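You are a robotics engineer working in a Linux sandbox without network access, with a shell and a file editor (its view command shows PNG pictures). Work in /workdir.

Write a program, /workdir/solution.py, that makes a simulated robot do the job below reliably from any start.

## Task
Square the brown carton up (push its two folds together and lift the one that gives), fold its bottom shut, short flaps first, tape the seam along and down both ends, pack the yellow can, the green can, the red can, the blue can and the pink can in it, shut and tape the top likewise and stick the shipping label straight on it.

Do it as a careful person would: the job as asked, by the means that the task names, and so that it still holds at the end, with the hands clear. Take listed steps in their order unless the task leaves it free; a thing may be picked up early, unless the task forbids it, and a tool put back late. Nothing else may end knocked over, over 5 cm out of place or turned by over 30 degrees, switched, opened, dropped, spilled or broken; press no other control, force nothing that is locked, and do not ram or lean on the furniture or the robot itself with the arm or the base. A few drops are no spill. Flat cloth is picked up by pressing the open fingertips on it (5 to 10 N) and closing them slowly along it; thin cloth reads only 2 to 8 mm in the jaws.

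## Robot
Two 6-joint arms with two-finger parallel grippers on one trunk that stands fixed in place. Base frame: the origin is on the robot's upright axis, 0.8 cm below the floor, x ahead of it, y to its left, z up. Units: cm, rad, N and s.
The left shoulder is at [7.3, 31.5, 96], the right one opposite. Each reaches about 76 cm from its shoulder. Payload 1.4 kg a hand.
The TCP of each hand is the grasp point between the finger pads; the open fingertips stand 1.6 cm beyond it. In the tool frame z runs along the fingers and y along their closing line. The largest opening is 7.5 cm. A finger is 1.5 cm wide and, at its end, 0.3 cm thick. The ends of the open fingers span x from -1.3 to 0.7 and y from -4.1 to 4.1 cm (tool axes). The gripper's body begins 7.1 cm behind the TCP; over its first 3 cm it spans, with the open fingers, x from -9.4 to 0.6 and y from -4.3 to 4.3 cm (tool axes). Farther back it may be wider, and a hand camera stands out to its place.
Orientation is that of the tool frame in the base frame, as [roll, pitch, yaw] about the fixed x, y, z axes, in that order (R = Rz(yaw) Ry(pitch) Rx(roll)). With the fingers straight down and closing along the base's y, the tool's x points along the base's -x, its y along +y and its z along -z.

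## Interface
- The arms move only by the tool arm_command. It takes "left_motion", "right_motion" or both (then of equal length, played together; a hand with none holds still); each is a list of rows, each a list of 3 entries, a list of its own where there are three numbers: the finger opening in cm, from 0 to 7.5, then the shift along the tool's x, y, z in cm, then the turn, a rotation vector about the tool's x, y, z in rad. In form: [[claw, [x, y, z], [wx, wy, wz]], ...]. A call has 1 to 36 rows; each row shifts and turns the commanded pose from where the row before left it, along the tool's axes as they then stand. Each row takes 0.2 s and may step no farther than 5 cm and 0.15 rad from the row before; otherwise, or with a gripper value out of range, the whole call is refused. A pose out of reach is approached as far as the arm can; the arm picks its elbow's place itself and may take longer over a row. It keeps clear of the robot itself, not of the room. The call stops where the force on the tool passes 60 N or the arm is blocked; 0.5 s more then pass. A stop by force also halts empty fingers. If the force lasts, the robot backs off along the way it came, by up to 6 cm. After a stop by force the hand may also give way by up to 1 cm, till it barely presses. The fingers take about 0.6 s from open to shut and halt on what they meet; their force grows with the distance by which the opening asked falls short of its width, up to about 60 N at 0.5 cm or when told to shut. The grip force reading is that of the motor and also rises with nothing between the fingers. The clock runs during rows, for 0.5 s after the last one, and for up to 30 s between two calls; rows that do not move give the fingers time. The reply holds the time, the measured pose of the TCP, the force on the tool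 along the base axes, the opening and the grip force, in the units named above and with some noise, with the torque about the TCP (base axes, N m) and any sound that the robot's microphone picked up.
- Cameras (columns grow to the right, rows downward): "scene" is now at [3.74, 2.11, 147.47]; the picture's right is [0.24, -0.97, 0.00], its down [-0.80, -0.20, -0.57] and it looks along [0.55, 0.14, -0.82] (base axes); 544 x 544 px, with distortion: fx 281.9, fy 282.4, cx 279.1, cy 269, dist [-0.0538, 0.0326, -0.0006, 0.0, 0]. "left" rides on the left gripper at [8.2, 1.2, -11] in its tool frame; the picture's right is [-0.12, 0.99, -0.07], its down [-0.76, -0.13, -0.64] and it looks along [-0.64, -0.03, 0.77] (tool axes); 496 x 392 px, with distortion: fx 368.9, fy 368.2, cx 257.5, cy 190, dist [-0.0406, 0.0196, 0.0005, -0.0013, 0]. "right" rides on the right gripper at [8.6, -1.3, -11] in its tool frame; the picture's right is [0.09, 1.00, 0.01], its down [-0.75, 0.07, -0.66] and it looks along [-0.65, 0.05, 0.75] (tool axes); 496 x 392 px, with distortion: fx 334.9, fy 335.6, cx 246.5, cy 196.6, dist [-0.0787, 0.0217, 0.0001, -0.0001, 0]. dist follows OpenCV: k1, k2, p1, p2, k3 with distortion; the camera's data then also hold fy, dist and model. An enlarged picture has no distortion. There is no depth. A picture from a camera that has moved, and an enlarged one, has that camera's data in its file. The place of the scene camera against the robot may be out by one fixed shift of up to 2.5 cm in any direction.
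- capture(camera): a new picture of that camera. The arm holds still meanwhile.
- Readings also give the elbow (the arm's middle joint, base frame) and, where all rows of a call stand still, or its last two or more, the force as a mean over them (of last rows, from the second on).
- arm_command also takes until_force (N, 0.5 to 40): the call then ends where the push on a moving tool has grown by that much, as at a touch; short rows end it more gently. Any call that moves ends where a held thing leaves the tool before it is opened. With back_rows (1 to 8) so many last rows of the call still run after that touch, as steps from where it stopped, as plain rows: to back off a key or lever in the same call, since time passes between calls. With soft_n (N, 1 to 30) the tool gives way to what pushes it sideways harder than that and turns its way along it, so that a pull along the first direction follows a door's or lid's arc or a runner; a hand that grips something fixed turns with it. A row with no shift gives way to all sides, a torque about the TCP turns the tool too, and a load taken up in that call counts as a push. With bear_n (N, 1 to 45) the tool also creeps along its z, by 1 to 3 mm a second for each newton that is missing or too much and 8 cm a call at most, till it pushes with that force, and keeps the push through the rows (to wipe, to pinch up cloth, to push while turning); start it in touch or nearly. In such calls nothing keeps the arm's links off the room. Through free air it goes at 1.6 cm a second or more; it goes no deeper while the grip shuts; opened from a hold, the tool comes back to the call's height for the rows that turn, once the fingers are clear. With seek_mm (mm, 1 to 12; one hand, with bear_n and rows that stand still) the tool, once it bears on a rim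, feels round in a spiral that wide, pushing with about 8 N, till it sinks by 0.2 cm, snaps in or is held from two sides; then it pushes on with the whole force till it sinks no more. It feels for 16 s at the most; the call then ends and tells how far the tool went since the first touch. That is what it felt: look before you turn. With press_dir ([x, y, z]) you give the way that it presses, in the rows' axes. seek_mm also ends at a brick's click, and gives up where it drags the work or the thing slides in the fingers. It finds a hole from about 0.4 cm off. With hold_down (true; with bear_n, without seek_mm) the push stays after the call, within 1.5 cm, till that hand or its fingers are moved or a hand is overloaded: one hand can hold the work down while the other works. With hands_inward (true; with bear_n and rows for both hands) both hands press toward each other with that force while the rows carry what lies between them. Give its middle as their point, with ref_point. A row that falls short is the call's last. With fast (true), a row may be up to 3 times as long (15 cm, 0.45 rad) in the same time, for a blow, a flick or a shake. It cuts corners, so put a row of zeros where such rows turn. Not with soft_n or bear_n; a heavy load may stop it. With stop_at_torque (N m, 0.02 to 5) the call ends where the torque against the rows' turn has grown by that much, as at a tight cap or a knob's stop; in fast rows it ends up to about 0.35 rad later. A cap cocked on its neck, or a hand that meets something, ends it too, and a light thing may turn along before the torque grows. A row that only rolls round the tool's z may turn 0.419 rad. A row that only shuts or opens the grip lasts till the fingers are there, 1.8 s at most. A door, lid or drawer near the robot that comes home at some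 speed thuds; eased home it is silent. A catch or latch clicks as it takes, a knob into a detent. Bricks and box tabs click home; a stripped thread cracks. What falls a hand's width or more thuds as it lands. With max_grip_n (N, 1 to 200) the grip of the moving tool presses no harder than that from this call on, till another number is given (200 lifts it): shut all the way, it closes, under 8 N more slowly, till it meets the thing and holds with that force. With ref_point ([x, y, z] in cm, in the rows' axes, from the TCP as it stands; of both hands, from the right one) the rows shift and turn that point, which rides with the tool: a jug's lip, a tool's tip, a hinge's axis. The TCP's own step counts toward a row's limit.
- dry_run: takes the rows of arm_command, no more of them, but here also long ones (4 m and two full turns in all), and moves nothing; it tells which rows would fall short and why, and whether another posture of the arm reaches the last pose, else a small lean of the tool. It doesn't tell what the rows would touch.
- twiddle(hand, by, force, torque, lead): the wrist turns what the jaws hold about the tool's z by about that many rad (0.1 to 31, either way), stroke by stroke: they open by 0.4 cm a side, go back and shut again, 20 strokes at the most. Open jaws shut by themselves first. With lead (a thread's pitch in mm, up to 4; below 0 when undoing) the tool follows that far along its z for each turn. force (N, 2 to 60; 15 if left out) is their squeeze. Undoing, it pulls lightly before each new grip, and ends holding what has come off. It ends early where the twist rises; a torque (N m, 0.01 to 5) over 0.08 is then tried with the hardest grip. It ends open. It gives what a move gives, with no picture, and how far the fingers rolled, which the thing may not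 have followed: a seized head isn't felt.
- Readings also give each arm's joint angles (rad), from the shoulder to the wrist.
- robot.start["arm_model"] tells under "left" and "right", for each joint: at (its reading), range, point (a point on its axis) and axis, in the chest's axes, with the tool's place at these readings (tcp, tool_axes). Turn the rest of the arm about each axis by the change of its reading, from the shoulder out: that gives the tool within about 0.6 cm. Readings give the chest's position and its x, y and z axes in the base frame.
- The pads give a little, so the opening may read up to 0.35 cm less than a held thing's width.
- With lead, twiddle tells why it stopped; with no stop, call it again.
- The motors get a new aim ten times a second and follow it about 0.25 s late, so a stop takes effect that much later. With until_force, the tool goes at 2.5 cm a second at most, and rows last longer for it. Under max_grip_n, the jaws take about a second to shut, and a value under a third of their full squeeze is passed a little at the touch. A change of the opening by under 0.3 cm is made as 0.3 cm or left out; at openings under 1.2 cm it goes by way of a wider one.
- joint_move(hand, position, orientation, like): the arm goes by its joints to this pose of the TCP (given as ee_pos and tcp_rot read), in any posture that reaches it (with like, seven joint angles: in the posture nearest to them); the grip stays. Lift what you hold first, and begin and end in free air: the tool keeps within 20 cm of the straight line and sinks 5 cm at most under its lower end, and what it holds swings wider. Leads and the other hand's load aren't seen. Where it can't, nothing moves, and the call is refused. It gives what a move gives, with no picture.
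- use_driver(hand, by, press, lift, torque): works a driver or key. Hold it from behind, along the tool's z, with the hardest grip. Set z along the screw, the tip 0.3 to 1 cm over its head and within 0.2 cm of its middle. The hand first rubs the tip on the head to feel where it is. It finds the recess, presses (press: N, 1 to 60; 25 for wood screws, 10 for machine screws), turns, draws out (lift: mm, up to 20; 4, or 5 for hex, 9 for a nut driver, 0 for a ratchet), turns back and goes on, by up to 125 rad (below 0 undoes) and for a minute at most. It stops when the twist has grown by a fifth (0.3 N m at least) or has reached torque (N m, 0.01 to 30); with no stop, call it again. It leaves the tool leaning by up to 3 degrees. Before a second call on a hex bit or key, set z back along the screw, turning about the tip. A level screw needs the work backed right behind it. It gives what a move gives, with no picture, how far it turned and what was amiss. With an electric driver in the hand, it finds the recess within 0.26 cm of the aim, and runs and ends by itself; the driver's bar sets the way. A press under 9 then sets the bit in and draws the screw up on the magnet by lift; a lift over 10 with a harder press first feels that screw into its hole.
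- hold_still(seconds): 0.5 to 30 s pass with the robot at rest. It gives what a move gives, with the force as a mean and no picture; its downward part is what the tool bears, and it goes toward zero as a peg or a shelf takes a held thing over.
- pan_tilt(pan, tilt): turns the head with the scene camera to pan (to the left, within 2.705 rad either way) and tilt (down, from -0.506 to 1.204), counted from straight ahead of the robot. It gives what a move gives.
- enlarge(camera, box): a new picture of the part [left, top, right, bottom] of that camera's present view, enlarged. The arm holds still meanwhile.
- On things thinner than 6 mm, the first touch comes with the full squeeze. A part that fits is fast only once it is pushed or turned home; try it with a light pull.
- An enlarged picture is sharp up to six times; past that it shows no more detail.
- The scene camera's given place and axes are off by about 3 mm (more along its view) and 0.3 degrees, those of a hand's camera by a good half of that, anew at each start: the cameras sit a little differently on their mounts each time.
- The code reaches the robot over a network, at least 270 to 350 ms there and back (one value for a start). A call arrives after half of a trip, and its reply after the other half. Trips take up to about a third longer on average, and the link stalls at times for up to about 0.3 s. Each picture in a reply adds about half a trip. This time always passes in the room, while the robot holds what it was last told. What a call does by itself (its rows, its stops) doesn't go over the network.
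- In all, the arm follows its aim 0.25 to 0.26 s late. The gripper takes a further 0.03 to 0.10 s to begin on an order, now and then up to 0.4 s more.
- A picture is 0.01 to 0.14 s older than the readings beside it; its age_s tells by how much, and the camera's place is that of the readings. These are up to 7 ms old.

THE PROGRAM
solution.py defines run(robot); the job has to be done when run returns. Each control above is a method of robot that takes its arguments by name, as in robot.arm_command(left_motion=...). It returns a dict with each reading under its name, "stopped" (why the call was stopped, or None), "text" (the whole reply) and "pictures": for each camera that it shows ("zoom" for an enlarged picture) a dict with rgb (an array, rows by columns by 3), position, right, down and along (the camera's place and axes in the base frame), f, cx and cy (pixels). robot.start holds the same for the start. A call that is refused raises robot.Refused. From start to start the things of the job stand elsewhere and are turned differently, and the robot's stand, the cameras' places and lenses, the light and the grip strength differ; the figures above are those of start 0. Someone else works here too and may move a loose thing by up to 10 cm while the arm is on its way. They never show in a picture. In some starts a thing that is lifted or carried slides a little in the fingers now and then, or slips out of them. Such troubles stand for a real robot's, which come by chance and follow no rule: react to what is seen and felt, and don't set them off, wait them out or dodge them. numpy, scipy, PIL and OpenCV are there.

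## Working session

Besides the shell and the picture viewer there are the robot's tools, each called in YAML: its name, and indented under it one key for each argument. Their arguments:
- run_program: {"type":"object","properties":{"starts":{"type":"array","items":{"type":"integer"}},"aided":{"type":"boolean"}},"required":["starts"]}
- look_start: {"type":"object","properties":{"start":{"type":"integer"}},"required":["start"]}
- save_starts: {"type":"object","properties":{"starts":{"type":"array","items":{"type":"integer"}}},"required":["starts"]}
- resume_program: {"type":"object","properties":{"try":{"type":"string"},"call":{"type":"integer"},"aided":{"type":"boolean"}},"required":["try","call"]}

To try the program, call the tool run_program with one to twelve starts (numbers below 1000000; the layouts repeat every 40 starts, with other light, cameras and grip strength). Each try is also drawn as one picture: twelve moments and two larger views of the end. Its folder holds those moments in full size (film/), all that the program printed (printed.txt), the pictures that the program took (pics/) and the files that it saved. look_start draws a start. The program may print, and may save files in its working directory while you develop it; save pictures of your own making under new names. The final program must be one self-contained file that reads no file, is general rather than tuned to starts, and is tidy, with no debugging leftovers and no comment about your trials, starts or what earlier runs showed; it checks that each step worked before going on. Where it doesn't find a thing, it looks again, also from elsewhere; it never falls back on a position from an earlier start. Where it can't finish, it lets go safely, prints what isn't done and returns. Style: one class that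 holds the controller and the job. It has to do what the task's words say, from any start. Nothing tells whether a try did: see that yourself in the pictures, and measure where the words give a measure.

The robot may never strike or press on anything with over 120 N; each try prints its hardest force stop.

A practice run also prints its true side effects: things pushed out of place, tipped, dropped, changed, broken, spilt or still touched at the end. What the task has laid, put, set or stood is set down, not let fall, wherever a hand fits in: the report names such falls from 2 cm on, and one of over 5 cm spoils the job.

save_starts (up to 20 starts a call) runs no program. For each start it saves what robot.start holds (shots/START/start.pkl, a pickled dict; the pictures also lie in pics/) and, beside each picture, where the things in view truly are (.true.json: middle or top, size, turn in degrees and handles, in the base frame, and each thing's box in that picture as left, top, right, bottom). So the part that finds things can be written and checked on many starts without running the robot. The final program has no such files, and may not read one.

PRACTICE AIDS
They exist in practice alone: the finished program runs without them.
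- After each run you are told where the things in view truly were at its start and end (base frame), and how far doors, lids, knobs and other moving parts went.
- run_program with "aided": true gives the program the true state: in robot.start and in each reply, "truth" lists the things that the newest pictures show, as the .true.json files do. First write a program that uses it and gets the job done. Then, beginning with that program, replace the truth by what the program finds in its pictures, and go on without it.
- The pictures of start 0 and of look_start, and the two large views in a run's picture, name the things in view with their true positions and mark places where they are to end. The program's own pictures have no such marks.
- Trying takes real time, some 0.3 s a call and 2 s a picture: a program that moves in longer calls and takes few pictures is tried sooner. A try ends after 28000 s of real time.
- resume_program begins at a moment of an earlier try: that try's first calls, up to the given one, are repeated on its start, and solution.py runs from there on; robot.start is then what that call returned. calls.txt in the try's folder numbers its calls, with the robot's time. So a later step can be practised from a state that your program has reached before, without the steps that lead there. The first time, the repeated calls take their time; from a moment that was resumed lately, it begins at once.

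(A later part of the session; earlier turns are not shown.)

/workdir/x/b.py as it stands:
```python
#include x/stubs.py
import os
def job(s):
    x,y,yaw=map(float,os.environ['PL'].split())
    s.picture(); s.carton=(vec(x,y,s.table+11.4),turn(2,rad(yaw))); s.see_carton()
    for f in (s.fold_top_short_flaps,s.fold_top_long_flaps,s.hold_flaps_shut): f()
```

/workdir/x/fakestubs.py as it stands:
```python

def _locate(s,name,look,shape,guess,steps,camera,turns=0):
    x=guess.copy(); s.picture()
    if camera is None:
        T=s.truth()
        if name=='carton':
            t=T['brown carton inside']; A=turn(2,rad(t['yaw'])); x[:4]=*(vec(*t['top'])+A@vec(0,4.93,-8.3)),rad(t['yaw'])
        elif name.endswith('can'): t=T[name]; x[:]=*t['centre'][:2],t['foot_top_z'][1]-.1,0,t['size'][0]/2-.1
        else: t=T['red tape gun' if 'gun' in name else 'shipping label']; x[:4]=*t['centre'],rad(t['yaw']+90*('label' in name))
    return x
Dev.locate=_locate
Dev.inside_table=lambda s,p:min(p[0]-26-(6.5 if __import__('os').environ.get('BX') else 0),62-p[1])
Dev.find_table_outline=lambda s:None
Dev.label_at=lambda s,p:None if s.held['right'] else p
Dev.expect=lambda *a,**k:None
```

```bash
cd /workdir && ls && wc -l src/*
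```

```text
core.py
exp
lib0.py
pics
runs
shots
solution.py
src
start0
tools
x
   192 src/00_head.py
   234 src/10_motion.py
   173 src/20_calib.py
   199 src/30_eyes.py
   121 src/40_cans.py
   170 src/50_square.py
   224 src/55_fold.py
   124 src/60_tape.py
    64 src/70_label.py
   121 src/90_run.py
    28 src/constants.py
    50 src/dev.py
    67 src/helpers.py
     4 src/init.py
    97 src/shapes.py
  1868 total
```

```bash
cd /workdir && cat x/full.py && cat src/90_run.py && cat src/init.py && cat tools/b.py
```

```text
def job(s):
    if 'FAKE' in globals(): s.calibrate=lambda:(s.park(*HANDS),setattr(s,'overview',s.picture()))
    s.work()
if 'FAKE' in globals(): exec(open('/workdir/x/fakestubs.py').read())

    # ------------------------------------------------------------------ the job

    def on_bench(self, x, y, yaw):
        """A pose of the standing carton, near the place of work."""
        return vec(self.bench[0] + x, self.bench[1] + y, self.carton[0][2]), turn(2, rad(yaw))

    def let_go(self):
        """Eases off, puts back what the hands carry, and takes them out of the way."""
        self.move(**{hand: (*self.pose(hand), self.aim[hand][2], NIL) for hand in HANDS})
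        self.move(dwell=2, **{hand: changed(self.aim[hand], opening=0 if self.held[hand] else max(self.aim[hand][2], 5))
                              for hand in HANDS})
        self.move(**{hand: changed(self.aim[hand], np.clip(self.table + 29 - self.tip(hand)[2], 0, 12) * Z)
                     for hand in HANDS})
        for hand in sorted(HANDS, key=lambda hand: -self.tip(hand)[2]):
            name = self.held[hand]['name'] if self.held[hand] else ''
            if name == 'tape gun':
                self.put_gun_down(self.gun)
            elif name.endswith('can'):
                self.travel(hand, changed(self.held[hand]['from'], 11 * Z, 0))
                self.set_can_down(hand, name.split()[0], self.held[hand]['from'], 7.5)
                self.nudge(hand, 7 * Z)
            self.park(hand)

    def attempt(self, step, *arguments, tries=3):
        """Runs a step; where it fails, lets go, looks at everything again and begins the step anew."""
        for left in range(tries)[::-1]:
            try:
                self.save(step.__name__ + ' ' + ' '.join(a for a in arguments if isinstance(a, str)))  #DEV
                return step(*arguments)
            except RuntimeError as trouble:
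                self.log('TROUBLE', trouble)  #DEV
                if not left:
                    raise
                print(f'Trying again: {trouble}.')
            self.let_go()
            self.see_carton()
            for colour in SLOTS:
                if colour not in self.packed and colour not in self.obstacles:
                    self.see_can(colour, 'scene')

    def lay_carton_open(self):
        if self.shear < 5:
            self.make_room()
        self.save('room')  #DEV
        self.open_carton()

    def square_up(self):
        self.attempt(self.lay_carton_open, tries=5)
        self.attempt(self.stand_carton_up)
        self.attempt(self.true_carton_up)

    def shut_bottom(self):
        self.turn_carton(self.on_bench(-2, 0, -90))
        self.splay_long_flaps(rock=8)
        self.fold_bottom_short_flaps()
        self.save('shorts')  #DEV
        self.turn_carton(self.on_bench(-0.5, -1, -16))
        self.fold_bottom_long_flaps()

    def tape_bottom(self):
        self.take_gun()
        self.hold_flaps_shut()
        self.tape_seam()
        self.put_gun_down(self.gun)

    def pack_cans(self):
        self.attempt(self.turn_carton, self.on_bench(-3, 9, -18))
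        self.park('right')
        for colour in SLOTS:
            self.attempt(self.pack_can, colour, tries=4)

    def shut_top(self):
        self.turn_carton(self.on_bench(-2, 5, 0))
        self.splay_long_flaps()
        self.save('splayed')  #DEV
        self.fold_top_short_flaps()
        self.save('shorts')  #DEV
        self.fold_top_long_flaps()
        self.hold_flaps_shut()
        self.slide_shut_carton(self.on_bench(0, 0, -16))

    def tape_top(self):
        if not self.aim['left'][3].any():
            self.hold_flaps_shut()
        self.take_gun()
        self.tape_seam()
        self.put_gun_down(self.gun)

    def put_gun_back(self):
        if self.gun_home is not None:
            self.grip_gun(-1)
            self.put_gun_down(self.gun_home)

    def steps(self):
        def attempts(step):
            return lambda: self.attempt(step)

        return {'measuring the arms': self.calibrate, 'finding the things': self.survey,
                'squaring the carton up': self.square_up, 'folding its bottom shut': attempts(self.shut_bottom),
                'taping the bottom': attempts(self.tape_bottom), 'turning the carton over': attempts(self.turn_carton_over),
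                'packing the cans': self.pack_cans, 'folding the top shut': attempts(self.shut_top),
                'taping the top': attempts(self.tape_top), 'putting the tape gun back': attempts(self.put_gun_back),
                'sticking the label on': lambda: self.attempt(self.stick_label, tries=1)}

    def work(self):
        steps = self.steps()
        try:
            for name in list(steps):
                steps[name]()
                del steps[name]
            print('The carton is packed, taped and labelled.')
        except (RuntimeError, self.robot.Refused) as trouble:
            print(f'Stopped: {trouble}. Not done: {", ".join(steps)}.')
            self.log('FAILED |', trouble)  #DEV
            with suppress(RuntimeError, self.robot.Refused):
                self.let_go()


def run(robot):
    CartonPacker(robot).work()
        self.overview = self.white = self.table_outline = self.bench = self.gun_home = None
        self.table, self.cans, self.can_radius, self.packed = 0, {}, 2.65, []
        self.carton = self.gun = self.label = (NIL, turn(2, -np.pi / 2))
        self.stance, self.shear, self.flaps = 'lying', 2, np.zeros(4)
#!/usr/bin/env python3
# b.py x/file.py [run call] -> dev build ; b.py final -> clean build.  Always writes core.py (dev classes) for offline use
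import sys,base64,glob,re,os
os.chdir('/workdir'); rd=lambda f:open(f).read() if os.path.exists(f) else ''
code=''.join(rd(f) for f in sorted(glob.glob('src/[0-9]*.py')))
for k in ('CONSTANTS','HELPERS','SHAPES','INIT'): code=code.replace('#'+k+'\n',rd(f'src/{k.lower()}.py'))
open('core.py','w').write(code+rd('src/dev.py'))
if len(sys.argv)<2: sys.exit()
if sys.argv[1]=='final': code=re.sub(r'^.*#DEV\n','',code,flags=re.M)
else:
    st='STATE=None\n'
    if len(sys.argv)>2:
        d=glob.glob('runs/'+sys.argv[2]+('' if 'start' in sys.argv[2] else '*'))[0]
        import zlib
        st='import zlib\nSTATE=pickle.loads(zlib.decompress(base64.b64decode(%r)))\n'%base64.b64encode(zlib.compress(open(f'{d}/state_{sys.argv[3]}.pkl','rb').read())).decode()
    src=re.sub(r'^#include (\S+)$',lambda m:rd(m.group(1)),rd(sys.argv[1]),flags=re.M)
    code+=rd('src/dev.py')+st+src+'\nrun=guarded(job)\n'
compile(code,'s','exec'); open('solution.py','w').write(code)
```

```bash
cd /workdir && python3 tools/b.py x/full.py && cat src/00_head.py src/constants.py src/helpers.py
```

```text
"""Sets up a flat carton, packs five cans in it, tapes it shut and labels it.

Units are cm, N and rad in the base frame; the angles of flaps and leans are in degrees.
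An "aim" is a tuple (TCP position, tool axes, finger opening, force to exert).
A "box" is a tuple (middle, axes, half sizes), an "arm" one of (side, shoulder, axes of its mount).
"""
import re
from contextlib import suppress
from itertools import product

import cv2
import numpy as np
from scipy.ndimage import map_coordinates
from scipy.spatial.transform import Rotation

rad, deg, norm = np.radians, np.degrees, np.linalg.norm
EYE = np.eye(3)
X, Y, Z = EYE
NIL = np.zeros(3)


def vec(*values):
    return np.array(values, float)


# The robot
HANDS = ('left', 'right')
SIDE = {'left': -1.0, 'right': 1.0}
OTHER = {'left': 'right', 'right': 'left'}
ARMS = {hand: (SIDE[hand], vec(6, -30 * SIDE[hand], 96), EYE) for hand in HANDS}
JOINT_LOW = vec(-2.583, -1.536, 0.035, -1.536, 0.035, -2.059)
JOINT_HIGH = vec(3.019, 2.059, 3.054, 1.536, 3.107, 2.059)
JOINT_STIFFNESS = vec(80, 80, 80, 10, 10, 10)
JOINT_SAG = rad(vec(0, 1.0, 0.33, 2.9, 3.3, 0))
JOINT_PLAY = rad(vec(0.17, 0.04, 0, 0, 0.15, 0.05))
JOINT_LEVER = vec(45, 45, 35, 22, 17, 9)
PARKED = vec(-0.75, 0.1, 1.5, 1.2, 1.57, 0)
WRIST_TO_TCP = vec(4.4, 0, 16.63)
FINGERTIP = vec(0, 0, 1.6)
TRUNK = [(vec(0, 0, 81.5), EYE, vec(16.2, 45, 3)), (vec(5, 30, 90), EYE, vec(5, 5, 8)),
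         (vec(5, -30, 90), EYE, vec(5, 5, 8)), (vec(-5, 0, 115), EYE, vec(4, 4, 35)),
         (vec(2, 0, 150), EYE, vec(7, 7, 7))]
#CONSTANTS


def unit(v):
    return v / norm(v, axis=-1, keepdims=True)


def rotation(rotvec):
    return Rotation.from_rotvec(rotvec).as_matrix()


def rotvec_of(matrix):
    return Rotation.from_matrix(matrix).as_rotvec()


def turn(axis, angle):
    """Rotation about the coordinate axis 0, 1 or 2, for one angle or an array of them."""
    i, j = (axis + 1) % 3, (axis + 2) % 3
    m = np.zeros(np.shape(angle) + (3, 3))
    m[..., axis, axis] = 1
    m[..., i, i] = m[..., j, j] = np.cos(angle)
    m[..., j, i] = np.sin(angle)
    m[..., i, j] = -m[..., j, i]
    return m


def frame(z, x):
    """Axes with the given z, and x as near to the given one as can be."""
    z = unit(z)
    x = unit(x - z * (z @ x))
    return np.column_stack([x, np.cross(z, x), z])


def links(arm, q):
    """Origin and axes of upper arm, forearm, wrist, hand and tool, for one posture or many."""
    s, shoulder, mount = arm
    base = mount @ turn(2, s * q[..., 0])
    upper = base @ turn(1, q[..., 1])
    fore = upper @ turn(1, q[..., 2])
    wrist = fore @ turn(1, q[..., 3])
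    tool = wrist @ turn(0, s * (q[..., 4] - np.pi / 2)) @ turn(2, s * q[..., 5])
    steps = [base @ vec(2, 0, 0), upper @ vec(0, 0, 26.4), fore @ vec(-6, 0, 24.5), wrist @ vec(0, 0, 7.4),
             tool @ WRIST_TO_TCP]
    return list(zip(shoulder + np.cumsum(steps, axis=0), (upper, fore, wrist, tool, tool)))


def forward(arm, q):
    return links(arm, q)[-1]


def inverse(arm, p, axes):
    """Joint angles for a tool pose, and their margin to the limits (below 0: out of reach)."""
    s, shoulder, mount = arm
    w = (p - axes @ WRIST_TO_TCP - shoulder) @ mount
    swing = np.arctan2(w[1], w[0])
    m = turn(2, -swing) @ mount.T @ axes
    pitch = (np.arctan2(m[0, 2], m[2, 2]) + 0.5) % (2 * np.pi) - 0.5
    out, up = np.hypot(w[0], w[1]) - 2 - 7.4 * np.sin(pitch), w[2] - 7.4 * np.cos(pitch)
    upper, fore, span = 26.4, 25.224, np.hypot(out, up)
    bend = np.arccos(np.clip((span ** 2 - upper ** 2 - fore ** 2) / (2 * upper * fore), -1, 1))
    lift = np.arctan2(out, up) - np.arctan2(fore * np.sin(bend), upper + fore * np.cos(bend))
    elbow = bend + 0.2402
    q = vec(s * swing, lift, elbow, pitch - lift - elbow, np.pi / 2 - s * np.arcsin(np.clip(m[1, 2], -1, 1)),
            s * np.arctan2(m[1, 0], m[1, 1]))
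    return q, min((q - JOINT_LOW).min(), (JOINT_HIGH - q).min(), (upper + fore - span) / 10)


def jacobian(arm, q, point):
    """Motion (m) of a point on the tool for each joint's turn."""
    (p0, upper), (p1, _), (p2, wrist), (p3, tool), _ = links(arm, q)
    s, y = arm[0], upper[:, 1]
    axes = np.array([s * Z, y, y, y, s * wrist[:, 0], s * tool[:, 2]])
    return np.cross(axes, point - np.array([arm[1], p0, p1, p2, p3, p3])).T / 100


def hand_balls(opening):
    """Balls (x, y, z, radius) in the tool frame that cover the gripper and its camera."""
    w = opening / 2
    half = np.array([(-0.3, w + 0.1, 0.8, 0.9), (-1, w + 0.2, -1.5, 1.5), (-1.8, w + 0.4, -4.3, 2.3),
                     (-5, w + 0.6, -6, 2), (-1.7, 2, -9, 2.9), (-7, 2, -9, 2.9)])
    middle = [(-4.4, 0, -13, 3.5), (-4.4, 0, -17, 4.5), (8.6, 0, -11.7, 2.5), (3.5, 0, -11.5, 1.6)]
    return np.vstack([middle, half, half * vec(1, -1, 1, 1)])


def arm_balls(arm, postures, balls):
    """Middles and radii of balls that cover the arm and the given balls on its tool."""
    _, (elbow, fore), (_, wrist), (neck, _), (p, tool) = links(arm, postures)
    arm = [elbow, neck + wrist @ vec(-6.7, 0, 0)] + [elbow + fore @ vec(-6, 0, z) for z in (4, 9, 14, 19, 24.5)]
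    on_tool = p[:, None] + np.einsum('nij,kj->nki', tool, balls[:, :3])
    return np.hstack([np.stack(arm, 1), on_tool]), np.r_[5, 4.7, 4, 3.5, 3.5, 3.5, 4.5, balls[:, 3]]


def box_gap(points, box):
    middle, axes, half = box
    d = np.abs((points - middle) @ axes) - half
    return norm(np.maximum(d, 0), axis=-1) + np.minimum(d.max(-1), 0)


def project(picture, points):
    """Pixels of points of the base frame."""
    local = (points - picture['position']) @ picture['axes']
    n = local[..., :2] / local[..., 2:]
    r2 = (n ** 2).sum(-1, keepdims=True)
    return picture['centre'] + picture['focus'] * n * (1 + picture['k'][0] * r2 + picture['k'][1] * r2 ** 2)


def rays(picture, pixels):
    """Directions in the base frame that pixels look along."""
    n = seen = (pixels - picture['centre']) / picture['focus']
    for _ in range(5):
        r2 = (n ** 2).sum(-1, keepdims=True)
        n = seen / (1 + picture['k'][0] * r2 + picture['k'][1] * r2 ** 2)
    return unit(n @ picture['axes'][:, :2].T + picture['axes'][:, 2])


def on_level(picture, pixels, height):
    """Points at a given height that pixels show."""
    d = rays(picture, pixels)
    return picture['position'] + d * (height - picture['position'][2]) / d[..., 2:]


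def fit(errors, x, tolerances):
    """Gauss-Newton; errors(x) gives the measurements' errors, weighed robustly, and the priors' ones."""
    for tolerance in tolerances:
        measured, prior = errors(x)
        now = np.r_[measured, prior]
        weight = np.r_[(1 + (measured / tolerance) ** 2) ** -0.5, np.ones(len(prior))]
        slope = np.array([np.concatenate(errors(x + step)) - now for step in 1e-3 * np.eye(len(x))]) * 1e3
        x = x - np.linalg.lstsq((slope * weight).T, now * weight, rcond=None)[0]
    return x
#HELPERS
#SHAPES


class CartonPacker:
    """The controller of both arms, the eyes and the job. A step that fails raises RuntimeError."""

    def __init__(self, robot):
        self.robot = robot
        self.reading = dict(robot.start)
        self.arm = dict(ARMS)
        self.joint_offset = {hand: np.zeros(6) for hand in HANDS}
        self.camera_offset = np.zeros(6)
        self.obstacles = {'table': (vec(60, 0, 43), EYE, vec(45, 90, 43))}
        self.aim, self.posture, self.commanded = {}, {}, {}
        self.last_way = {hand: np.zeros(6) for hand in HANDS}
        self.held = {hand: None for hand in HANDS}
        for hand in HANDS:
            self.take_over(hand, self.opening(hand))
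#INIT

# Looks, against the colour of the table: least and most hue, saturation and brightness
LOOKS = {'card': ((8, 0.24, -1), (46, 2, 9)), 'tape': ((16, 0.5, -1), (42, 2, 9)),
         'yellow': ((37, 0.33, -1), (72, 2, 9)), 'green': ((90, 0.16, -1), (170, 2, 9)),
         'red': ((-14, 0.35, -1), (21, 2, 9)), 'blue': ((195, 0.2, -1), (255, 2, 9)),
         'pink': ((-65, 0.13, -1), (0, 0.6, 9)), 'black': ((-99, -1, -1), (999, 2, 0.48)),
         'white': ((-99, -1, 0.6), (999, 0.22, 9)), 'any': ((-99, -1, -1), (999, 2, 9))}
USUAL_TABLE = 74

# The carton. Its frame has x along the seam and lies in the middle of the upper rim; while the carton is
# flat or on its side, it lies on the table under the middle of the lower long wall.
LENGTH, WIDTH, HEIGHT, FLAP, BOARD = 21.2, 15.2, 11.1, 7.5, 0.37

# The cans: x and y in the carton, and the heading, tilt and lean that keep the hand off the upright flaps
SLOTS = {'yellow': (6.8, -3.6, 180, 44, 11), 'green': (-0.2, -3.6, 180, -3, 11), 'red': (-7, -3.6, 180, -3, 11),
         'blue': (3.9, 3.9, 90, 3, 0), 'pink': (-3.9, 3.9, 90, 3, 0)}
# Radius and depth, as shares of a can's, of the rings between its pale and its painted bands
CAN_RINGS = vec((1, 0.9), (1, 0.84), (1, 0.81), (1, 0.635), (1, 0.235), (1, 0.17), (0.85, 0.04), (0.85, 0))

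# The tape gun. Its frame lies in its middle, with x along the handle toward the roll.
GUN_ROLLER, GUN_ROLL, GUN_GRIP = vec(14.15, -5.05, 0), vec(3.4, 0.85, 0), vec(-6.2, -1.75, -0.7)
GUN_PARTS = {'gun handle': (vec(-9.05, -1.75, 0), vec(6.15, 1, 1.6)), 'gun roll': (GUN_ROLL, vec(5.1, 5.1, 2.9)),
             'gun nose': (vec(11.5, -3.5, 0), vec(3.8, 2.8, 2.9))}
GUN_BALLS = np.array([(-14, -1.75, 0, 1.6), (-11, -1.75, 0, 1.6), (13, -4, 0, 3), (9.5, -3, 0, 3)]
                     + [(3.4 + 3 * np.cos(a), 0.85 + 3 * np.sin(a), 0, 3) for a in np.arange(6) * np.pi / 3])

# The shipping label. Its frame lies in its middle, with x from the free end toward the feeder.
LABEL, FEEDER, FEEDER_MIDDLE = vec(11.4, 7.6, 0), vec(10.8, 11.8, 7.5), vec(2.95, 0, -3.75)


def plan_view(picture, middle, axes, half, density):
    """The picture laid on the plane of the first two axes; columns run along the first, rows along the second."""
    a, b = (np.arange(-round(h * density), round(h * density) + 1) / density for h in half)
    pixels = project(picture, middle + a[None, :, None] * axes[:, 0] + b[:, None, None] * axes[:, 1])
    return cv2.remap(picture['rgb'], pixels.astype(np.float32), None, cv2.INTER_LINEAR)


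def opened(mask, size):
    """The mask without what is thinner than size."""
    disc = cv2.getStructuringElement(cv2.MORPH_ELLIPSE, (size, size))
    return cv2.morphologyEx(mask.astype(np.uint8), cv2.MORPH_OPEN, disc)


def blobs(mask):
    """The pixels of each connected part of a mask, the largest first."""
    count, parts, stats, _ = cv2.connectedComponentsWithStats(mask.astype(np.uint8))
    return [np.argwhere(parts == i)[:, ::-1] for i in sorted(range(1, count), key=lambda i: -stats[i, 4])]


def yaw_of(pose):
    return np.arctan2(pose[1][1, 0], pose[1][0, 0])


def pose_of(numbers):
    return numbers[:3], turn(2, numbers[3])


def between(a, b, t):
    """The pose part of the way from one pose to another."""
    return a[0] + (b[0] - a[0]) * t, a[1] @ rotation(rotvec_of(a[1].T @ b[1]) * t)


def apart(a, b):
    """How far two poses are from each other; a turn counts as it moves a point 10 cm out."""
    return norm(a[0] - b[0]) + 10 * norm(a[1][:, 0] - b[1][:, 0])


def placed(pose, aim):
    """An aim given in the frame of a pose."""
    return pose[0] + pose[1] @ aim[0], pose[1] @ aim[1], aim[2], pose[1] @ aim[3]


def changed(aim, shift=NIL, opening=None, force=NIL):
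    return aim[0] + shift, aim[1], aim[2] if opening is None else opening, force


def touch(point, axes, opening=0, force=NIL):
    """The aim that has the middle of the fingertips at a point."""
    return point - axes @ FINGERTIP, axes, opening, force


def downward(heading, tilt):
    """Tool axes with the camera toward a heading, and the fingers down and tilted away from it."""
    return turn(2, heading) @ turn(1, rad(tilt)) @ frame(-Z, X)


def on_flap(out, ahead, angle, radius, force=0, opening=0, tilt=20, shift=NIL):
    """The aim (carton frame) with the outer finger's tip on the outer face of the flap on the side out.

    The hand tilts outward; along the hinge the fingers lean by ahead, with the camera behind them.
    """
    hinge = out * LENGTH / 2 - 0.3 * Z if out[0] else out * WIDTH / 2
    flap, hand = (rotation(np.cross(out, Z) * rad(a)) for a in (angle, -tilt))
    point = hinge + flap @ (radius * Z + 0.2 * out) - hand @ out * opening / 2 + shift
    return touch(point, frame(hand @ -Z + ahead, -ahead), opening, -force * flap @ out)
```

```bash
cd /workdir && cat src/10_motion.py
```

```text
    # ------------------------------------------------------------------ readings

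    def call(self, name, **arguments):
        reply = getattr(self.robot, name)(**arguments)
        self.reading.update(reply)
        return reply

    def opening(self, hand):
        return self.reading[hand + '_opening']

    def read_pose(self, hand):
        return (vec(*self.reading[hand + '_ee_pos']),
                Rotation.from_euler('xyz', self.reading[hand + '_tcp_rot']).as_matrix())

    def joint_error(self, hand, q):
        """What the joints' readings lack: zero errors, sag and play."""
        neck, axes = links(ARMS[hand], q)[3]
        lever = jacobian(ARMS[hand], q, neck + axes @ vec(1, 0, 6))[2]
        return self.joint_offset[hand] - JOINT_SAG * lever - JOINT_PLAY * self.last_way[hand]

    def joints(self, hand):
        q = inverse(ARMS[hand], *self.read_pose(hand))[0]
        return q + self.joint_error(hand, q)

    def pose(self, hand):
        return forward(self.arm[hand], self.joints(hand))

    def tip(self, hand, pose=None):
        """The point that works: between the fingertips, or on the thing held."""
        p, axes = (pose or self.pose(hand))[:2]
        return p + axes @ (self.held[hand]['tip'] if self.held[hand] else FINGERTIP)

    def lag(self, hand):
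        """Where the working point is, seen from where it is meant to be."""
        return self.tip(hand) - self.tip(hand, self.aim[hand])

    def push(self, hand):
        """The force that the working point exerts, from the give of the soft joints."""
        q, trust = self.joints(hand), 1 / vec(0.4, 1.2, 0.8, 0.1, 0.1, 0.1)
        torque = JOINT_STIFFNESS * (self.posture[hand] - q)
        lever = jacobian(self.arm[hand], q, self.tip(hand)) * trust
        return self.aim[hand][3] + np.linalg.lstsq(lever.T, torque * trust, rcond=None)[0]

    # ------------------------------------------------------------------ motion

    def take_over(self, hand, opening, reset=False):
        """Goes on from where the hand is. The robot does so after a stop; else it has to be reset."""
        self.commanded[hand] = self.read_pose(hand)
        if reset:
            with suppress(self.robot.Refused):
                self.call('joint_move', hand=hand, position=self.reading[hand + '_ee_pos'],
                          orientation=self.reading[hand + '_tcp_rot'])
        self.posture[hand] = self.joints(hand)
        self.aim[hand] = (*self.pose(hand), float(np.clip(opening, 0, 7.5)), NIL)

    def within_reach(self, hand, aim):
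        """The aim, leant a little about its working point if the arm would hardly reach it otherwise."""
        def leant(spin):
            return tip + rotation(spin) @ (aim[0] - tip), rotation(spin) @ aim[1], *aim[2:]

        tip, lean = self.tip(hand, aim), NIL
        for _ in range(6):
            margin = self.margin(hand, leant(lean))
            if margin > 0.09:
                break
            slope = vec(*[self.margin(hand, leant(lean + 0.01 * axis)) - margin for axis in EYE]) / 0.01
            lean = lean + slope * (0.1 - margin) / (slope @ slope + 1e-6)
            lean = lean / max(norm(lean) / 0.4, 1)
        self.leant = max(getattr(self, 'leant', 0), deg(norm(lean)))  #DEV
        return leant(lean)

    def lead(self, hand, aim):
        """The pose to command so that the soft joints reach the aim against friction, load and force."""
        p, axes, _, force = self.within_reach(hand, aim)
        q = np.clip(inverse(self.arm[hand], p, axes)[0], JOINT_LOW, JOINT_HIGH)
        friction = vec(4.5, 0.39 * norm((p - axes @ WRIST_TO_TCP - ARMS[hand][1])[:2]), 10, 8, 7, 7) / 1000
        self.last_way[hand] = np.clip(self.last_way[hand] + 2 * (q - self.posture[hand]) / friction, -1, 1)
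        self.posture[hand], self.aim[hand] = q, aim
        torque = force @ jacobian(self.arm[hand], q, self.tip(hand, aim))
        if self.held[hand]:
            torque += self.held[hand]['weight'] * jacobian(self.arm[hand], q, p + axes @ self.held[hand]['middle'])[2]
        q = q - self.joint_error(hand, q) + friction * self.last_way[hand] + torque / JOINT_STIFFNESS
        q[2] = max(q[2], 0.3)
        return forward(ARMS[hand], np.clip(q, JOINT_LOW + 0.02, JOINT_HIGH - 0.02))

    def rows_for(self, aims):
        """Rows of arm_command that take the hands on to their next aims."""
        steps = {}
        for hand, aim in aims.items():
            p, axes = self.commanded[hand]
            self.commanded[hand] = new = self.lead(hand, aim)
            steps[hand] = (float(aim[2]), (new[0] - p) @ axes, rotvec_of(axes.T @ new[1]))
        n = 1 + int(max(max(norm(shift) / 4.9, norm(spin) / 0.148) for _, shift, spin in steps.values()))
        return [{hand: [opening, (shift @ rotation(spin * i / n) / n).tolist(), (spin / n).tolist()]
                 for hand, (opening, shift, spin) in steps.items()} for i in range(n)]

    def play(self, paths):
        """Runs lists of closely spaced aims, one list a hand, and gives the text of the replies."""
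        aims = [dict(zip(paths, step)) for step in zip(*paths.values())]
        rows, done, text = [], 0, ''
        while rows or done < len(aims):
            while done < len(aims) and len(rows) < 36:
                rows += [(done, row) for row in self.rows_for(aims[done])]
                done += 1
            batch, rows = rows[:36], rows[36:]
            reply = self.call('arm_command', **{h + '_motion': [row[h] for _, row in batch] for h in paths})
            text += reply['text']
            trouble = reply['stopped'] or ('out of reach' if 'out of reach' in reply['text'] else None)
            if trouble:
                for hand in paths:
                    self.take_over(hand, batch[0][1][hand][0], trouble == 'out of reach')
                loss = re.search(r'row (\d+) \((\w+) hand\): the held thing left', trouble)
                if not loss:
                    raise RuntimeError(f'a move failed: {trouble}')
                if self.held[loss[2]]:
                    name, self.held[loss[2]] = self.held[loss[2]]['name'], None
                    raise RuntimeError(f'the {name} slipped out of the hand')
                rows, done = [], min(batch[min(int(loss[1]), len(batch)) - 1][0] + 1, len(aims) - 1)
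        return text

    def move(self, pose=(NIL, EYE), step=1.5, spin=0.1, dwell=0, **ways):
        """Straight moves of left and right through an aim or a list of them, given in the frame of a pose.

        Step and spin are the most for a row; dwell is a number of rows at rest after the move.
        """
        ways = {hand: [self.aim[hand]] + [placed(pose, aim) for aim in (way if isinstance(way, list) else [way])]
                for hand, way in ways.items()}
        paths = {hand: [] for hand in ways}
        for k in range(1, max(map(len, ways.values()))):
            legs = {hand: (way[min(k, len(way)) - 1], way[min(k, len(way) - 1)]) for hand, way in ways.items()}
            n = 1 + int(max(max(norm(b[0] - a[0]) / step, norm(rotvec_of(a[1].T @ b[1])) / spin,
                                norm(b[3] - a[3]) / 3) for a, b in legs.values()) - 1e-6)
            for hand, (a, b) in legs.items():
                paths[hand] += [(*between(a, b, t), b[2], a[3] + (b[3] - a[3]) * t) for t in np.arange(1, n + 1) / n]
        return self.play({hand: path + path[-1:] * dwell for hand, path in paths.items()})

    def move_both(self, pose, aim_of, waypoints, **options):
        """Both hands through aim_of(hand, *waypoint)."""
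        self.move(pose, **{hand: [aim_of(hand, *w) for w in waypoints] for hand in HANDS}, **options)

    def expect(self, trouble, *hands, within=2.2):
        """Fails if something has kept a hand from its aim."""
        self.log('expect', trouble, *[self.lag(hand).round(1) for hand in hands])  #DEV
        if any(norm(self.lag(hand)) > within for hand in hands):
            self.snap('trouble', self.carton[0])  #DEV
            raise RuntimeError(trouble)

    def nudge(self, hand, shift, step=1.5):
        self.move(step=step, **{hand: changed(self.aim[hand], shift)})

    def grip(self, opening, *hands):
        self.move(dwell=2, **{hand: changed(self.aim[hand], opening=opening) for hand in hands})

    def margin(self, hand, *aims):
        """How far the joints stay from their limits in all of the aims."""
        return min(inverse(self.arm[hand], *aim[:2])[1] for aim in aims)

    def balls_at(self, hand, *aims):
        """Middles and radii of balls that cover the arm in all of the aims."""
        postures = np.array([inverse(self.arm[hand], *aim[:2])[0] for aim in aims])
        points, radii = arm_balls(self.arm[hand], postures, hand_balls(aims[0][2]))
        return points.reshape(-1, 3), np.tile(radii, len(aims))

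    def gaps(self, balls, *ignored):
        """The gap between some balls and each obstacle."""
        return {name: (box_gap(balls[0], box) - balls[1]).min()
                for name, box in [*self.obstacles.items(), *enumerate(TRUNK)] if name not in ignored}

    def clearance(self, hand, postures, opening):
        """Least gap from the arm and its load to the other arm, the trunk and the obstacles."""
        def balls(h, w):
            return np.vstack([hand_balls(w)] + ([self.held[h]['balls']] if self.held[h] else []))

        other = OTHER[hand]
        points, radii = arm_balls(self.arm[hand], np.atleast_2d(postures), balls(hand, opening))
        others, their_radii = arm_balls(self.arm[other], self.posture[other][None], balls(other, self.aim[other][2]))
        gap = (norm(points[:, :, None] - others[0], axis=-1) - their_radii).min(-1) - 1
        for box in TRUNK + list(self.obstacles.values()):
            gap = np.minimum(gap, box_gap(points, box))
        return (gap - radii).min(1)

    def route(self, hand, start, goal, opening):
        """Postures that lead from start to goal round the obstacles."""
        def distance(a, b):
            return norm((a - b) * JOINT_LEVER, axis=-1)

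        def free(a, b):
            q = np.linspace(a, b, int(distance(a, b) / 2) + 2)
            needed = np.minimum(ends[0] + 0.15 * distance(q, start), ends[1] + 0.15 * distance(q, goal)) - 0.2
            return (self.clearance(hand, q, opening) > np.minimum(2.5, needed)).all()

        ends = self.clearance(hand, [start, goal], opening)
        if free(start, goal):
            return [start, goal]
        random = np.random.default_rng(0)
        trees, found = ([[start]], [[goal]]), []
        for i in range(2000):
            q = start + (goal - start) * random.uniform(-0.1, 1.1)
            q = q + random.normal(size=6) * random.uniform(2, 12 + i / 40) / JOINT_LEVER
            q = np.clip(q, JOINT_LOW + vec(0.1, 0.1, 0.5, 0.1, 0.1, 0.1), JOINT_HIGH - 0.1)
            if self.clearance(hand, q, opening)[0] < 2.5:
                continue
            grown = []
            for tree in trees:
                for path in tree[:1] + sorted(tree[1:], key=lambda branch: distance(branch[-1], q))[:1]:
                    if free(path[-1], q):
                        tree.append(path + [q])
                        grown.append(tree[-1])
                        break
            if len(grown) == 2:
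                found.append(np.array(grown[0] + grown[1][-2::-1]))
            if found and i > 80:
                return min(found, key=lambda way: distance(way[1:], way[:-1]).sum())
        raise RuntimeError(f'the {hand} arm finds no free way')

    def travel(self, hand, aim, pose=(NIL, EYE)):
        """Goes through free air to an aim; the fingers change their opening half way."""
        goal, margin = inverse(self.arm[hand], *self.within_reach(hand, placed(pose, aim))[:2])
        if margin < 0:
            raise RuntimeError(f'the {hand} arm does not reach')
        before = self.aim[hand][2]
        way = self.route(hand, self.posture[hand], goal, max(aim[2], before))
        poses = []
        for a, b in zip(way, way[1:]):
            p, axes = forward(self.arm[hand], np.linspace(a, b, 21))
            spins = rotvec_of(axes[:-1].transpose(0, 2, 1) @ axes[1:])
            n = 1 + int(20 * max(norm(np.diff(p, axis=0), axis=1).max() / 4.3, norm(spins, axis=1).max() / 0.13))
            poses += zip(*forward(self.arm[hand], np.linspace(a, b, n + 1)[1:]))
        self.play({hand: [(*pose, before if i < len(poses) // 2 else aim[2], NIL) for i, pose in enumerate(poses)]})

    def park(self, *hands):
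        for hand in hands:
            self.travel(hand, (*forward(self.arm[hand], PARKED), 7.5, NIL))
```

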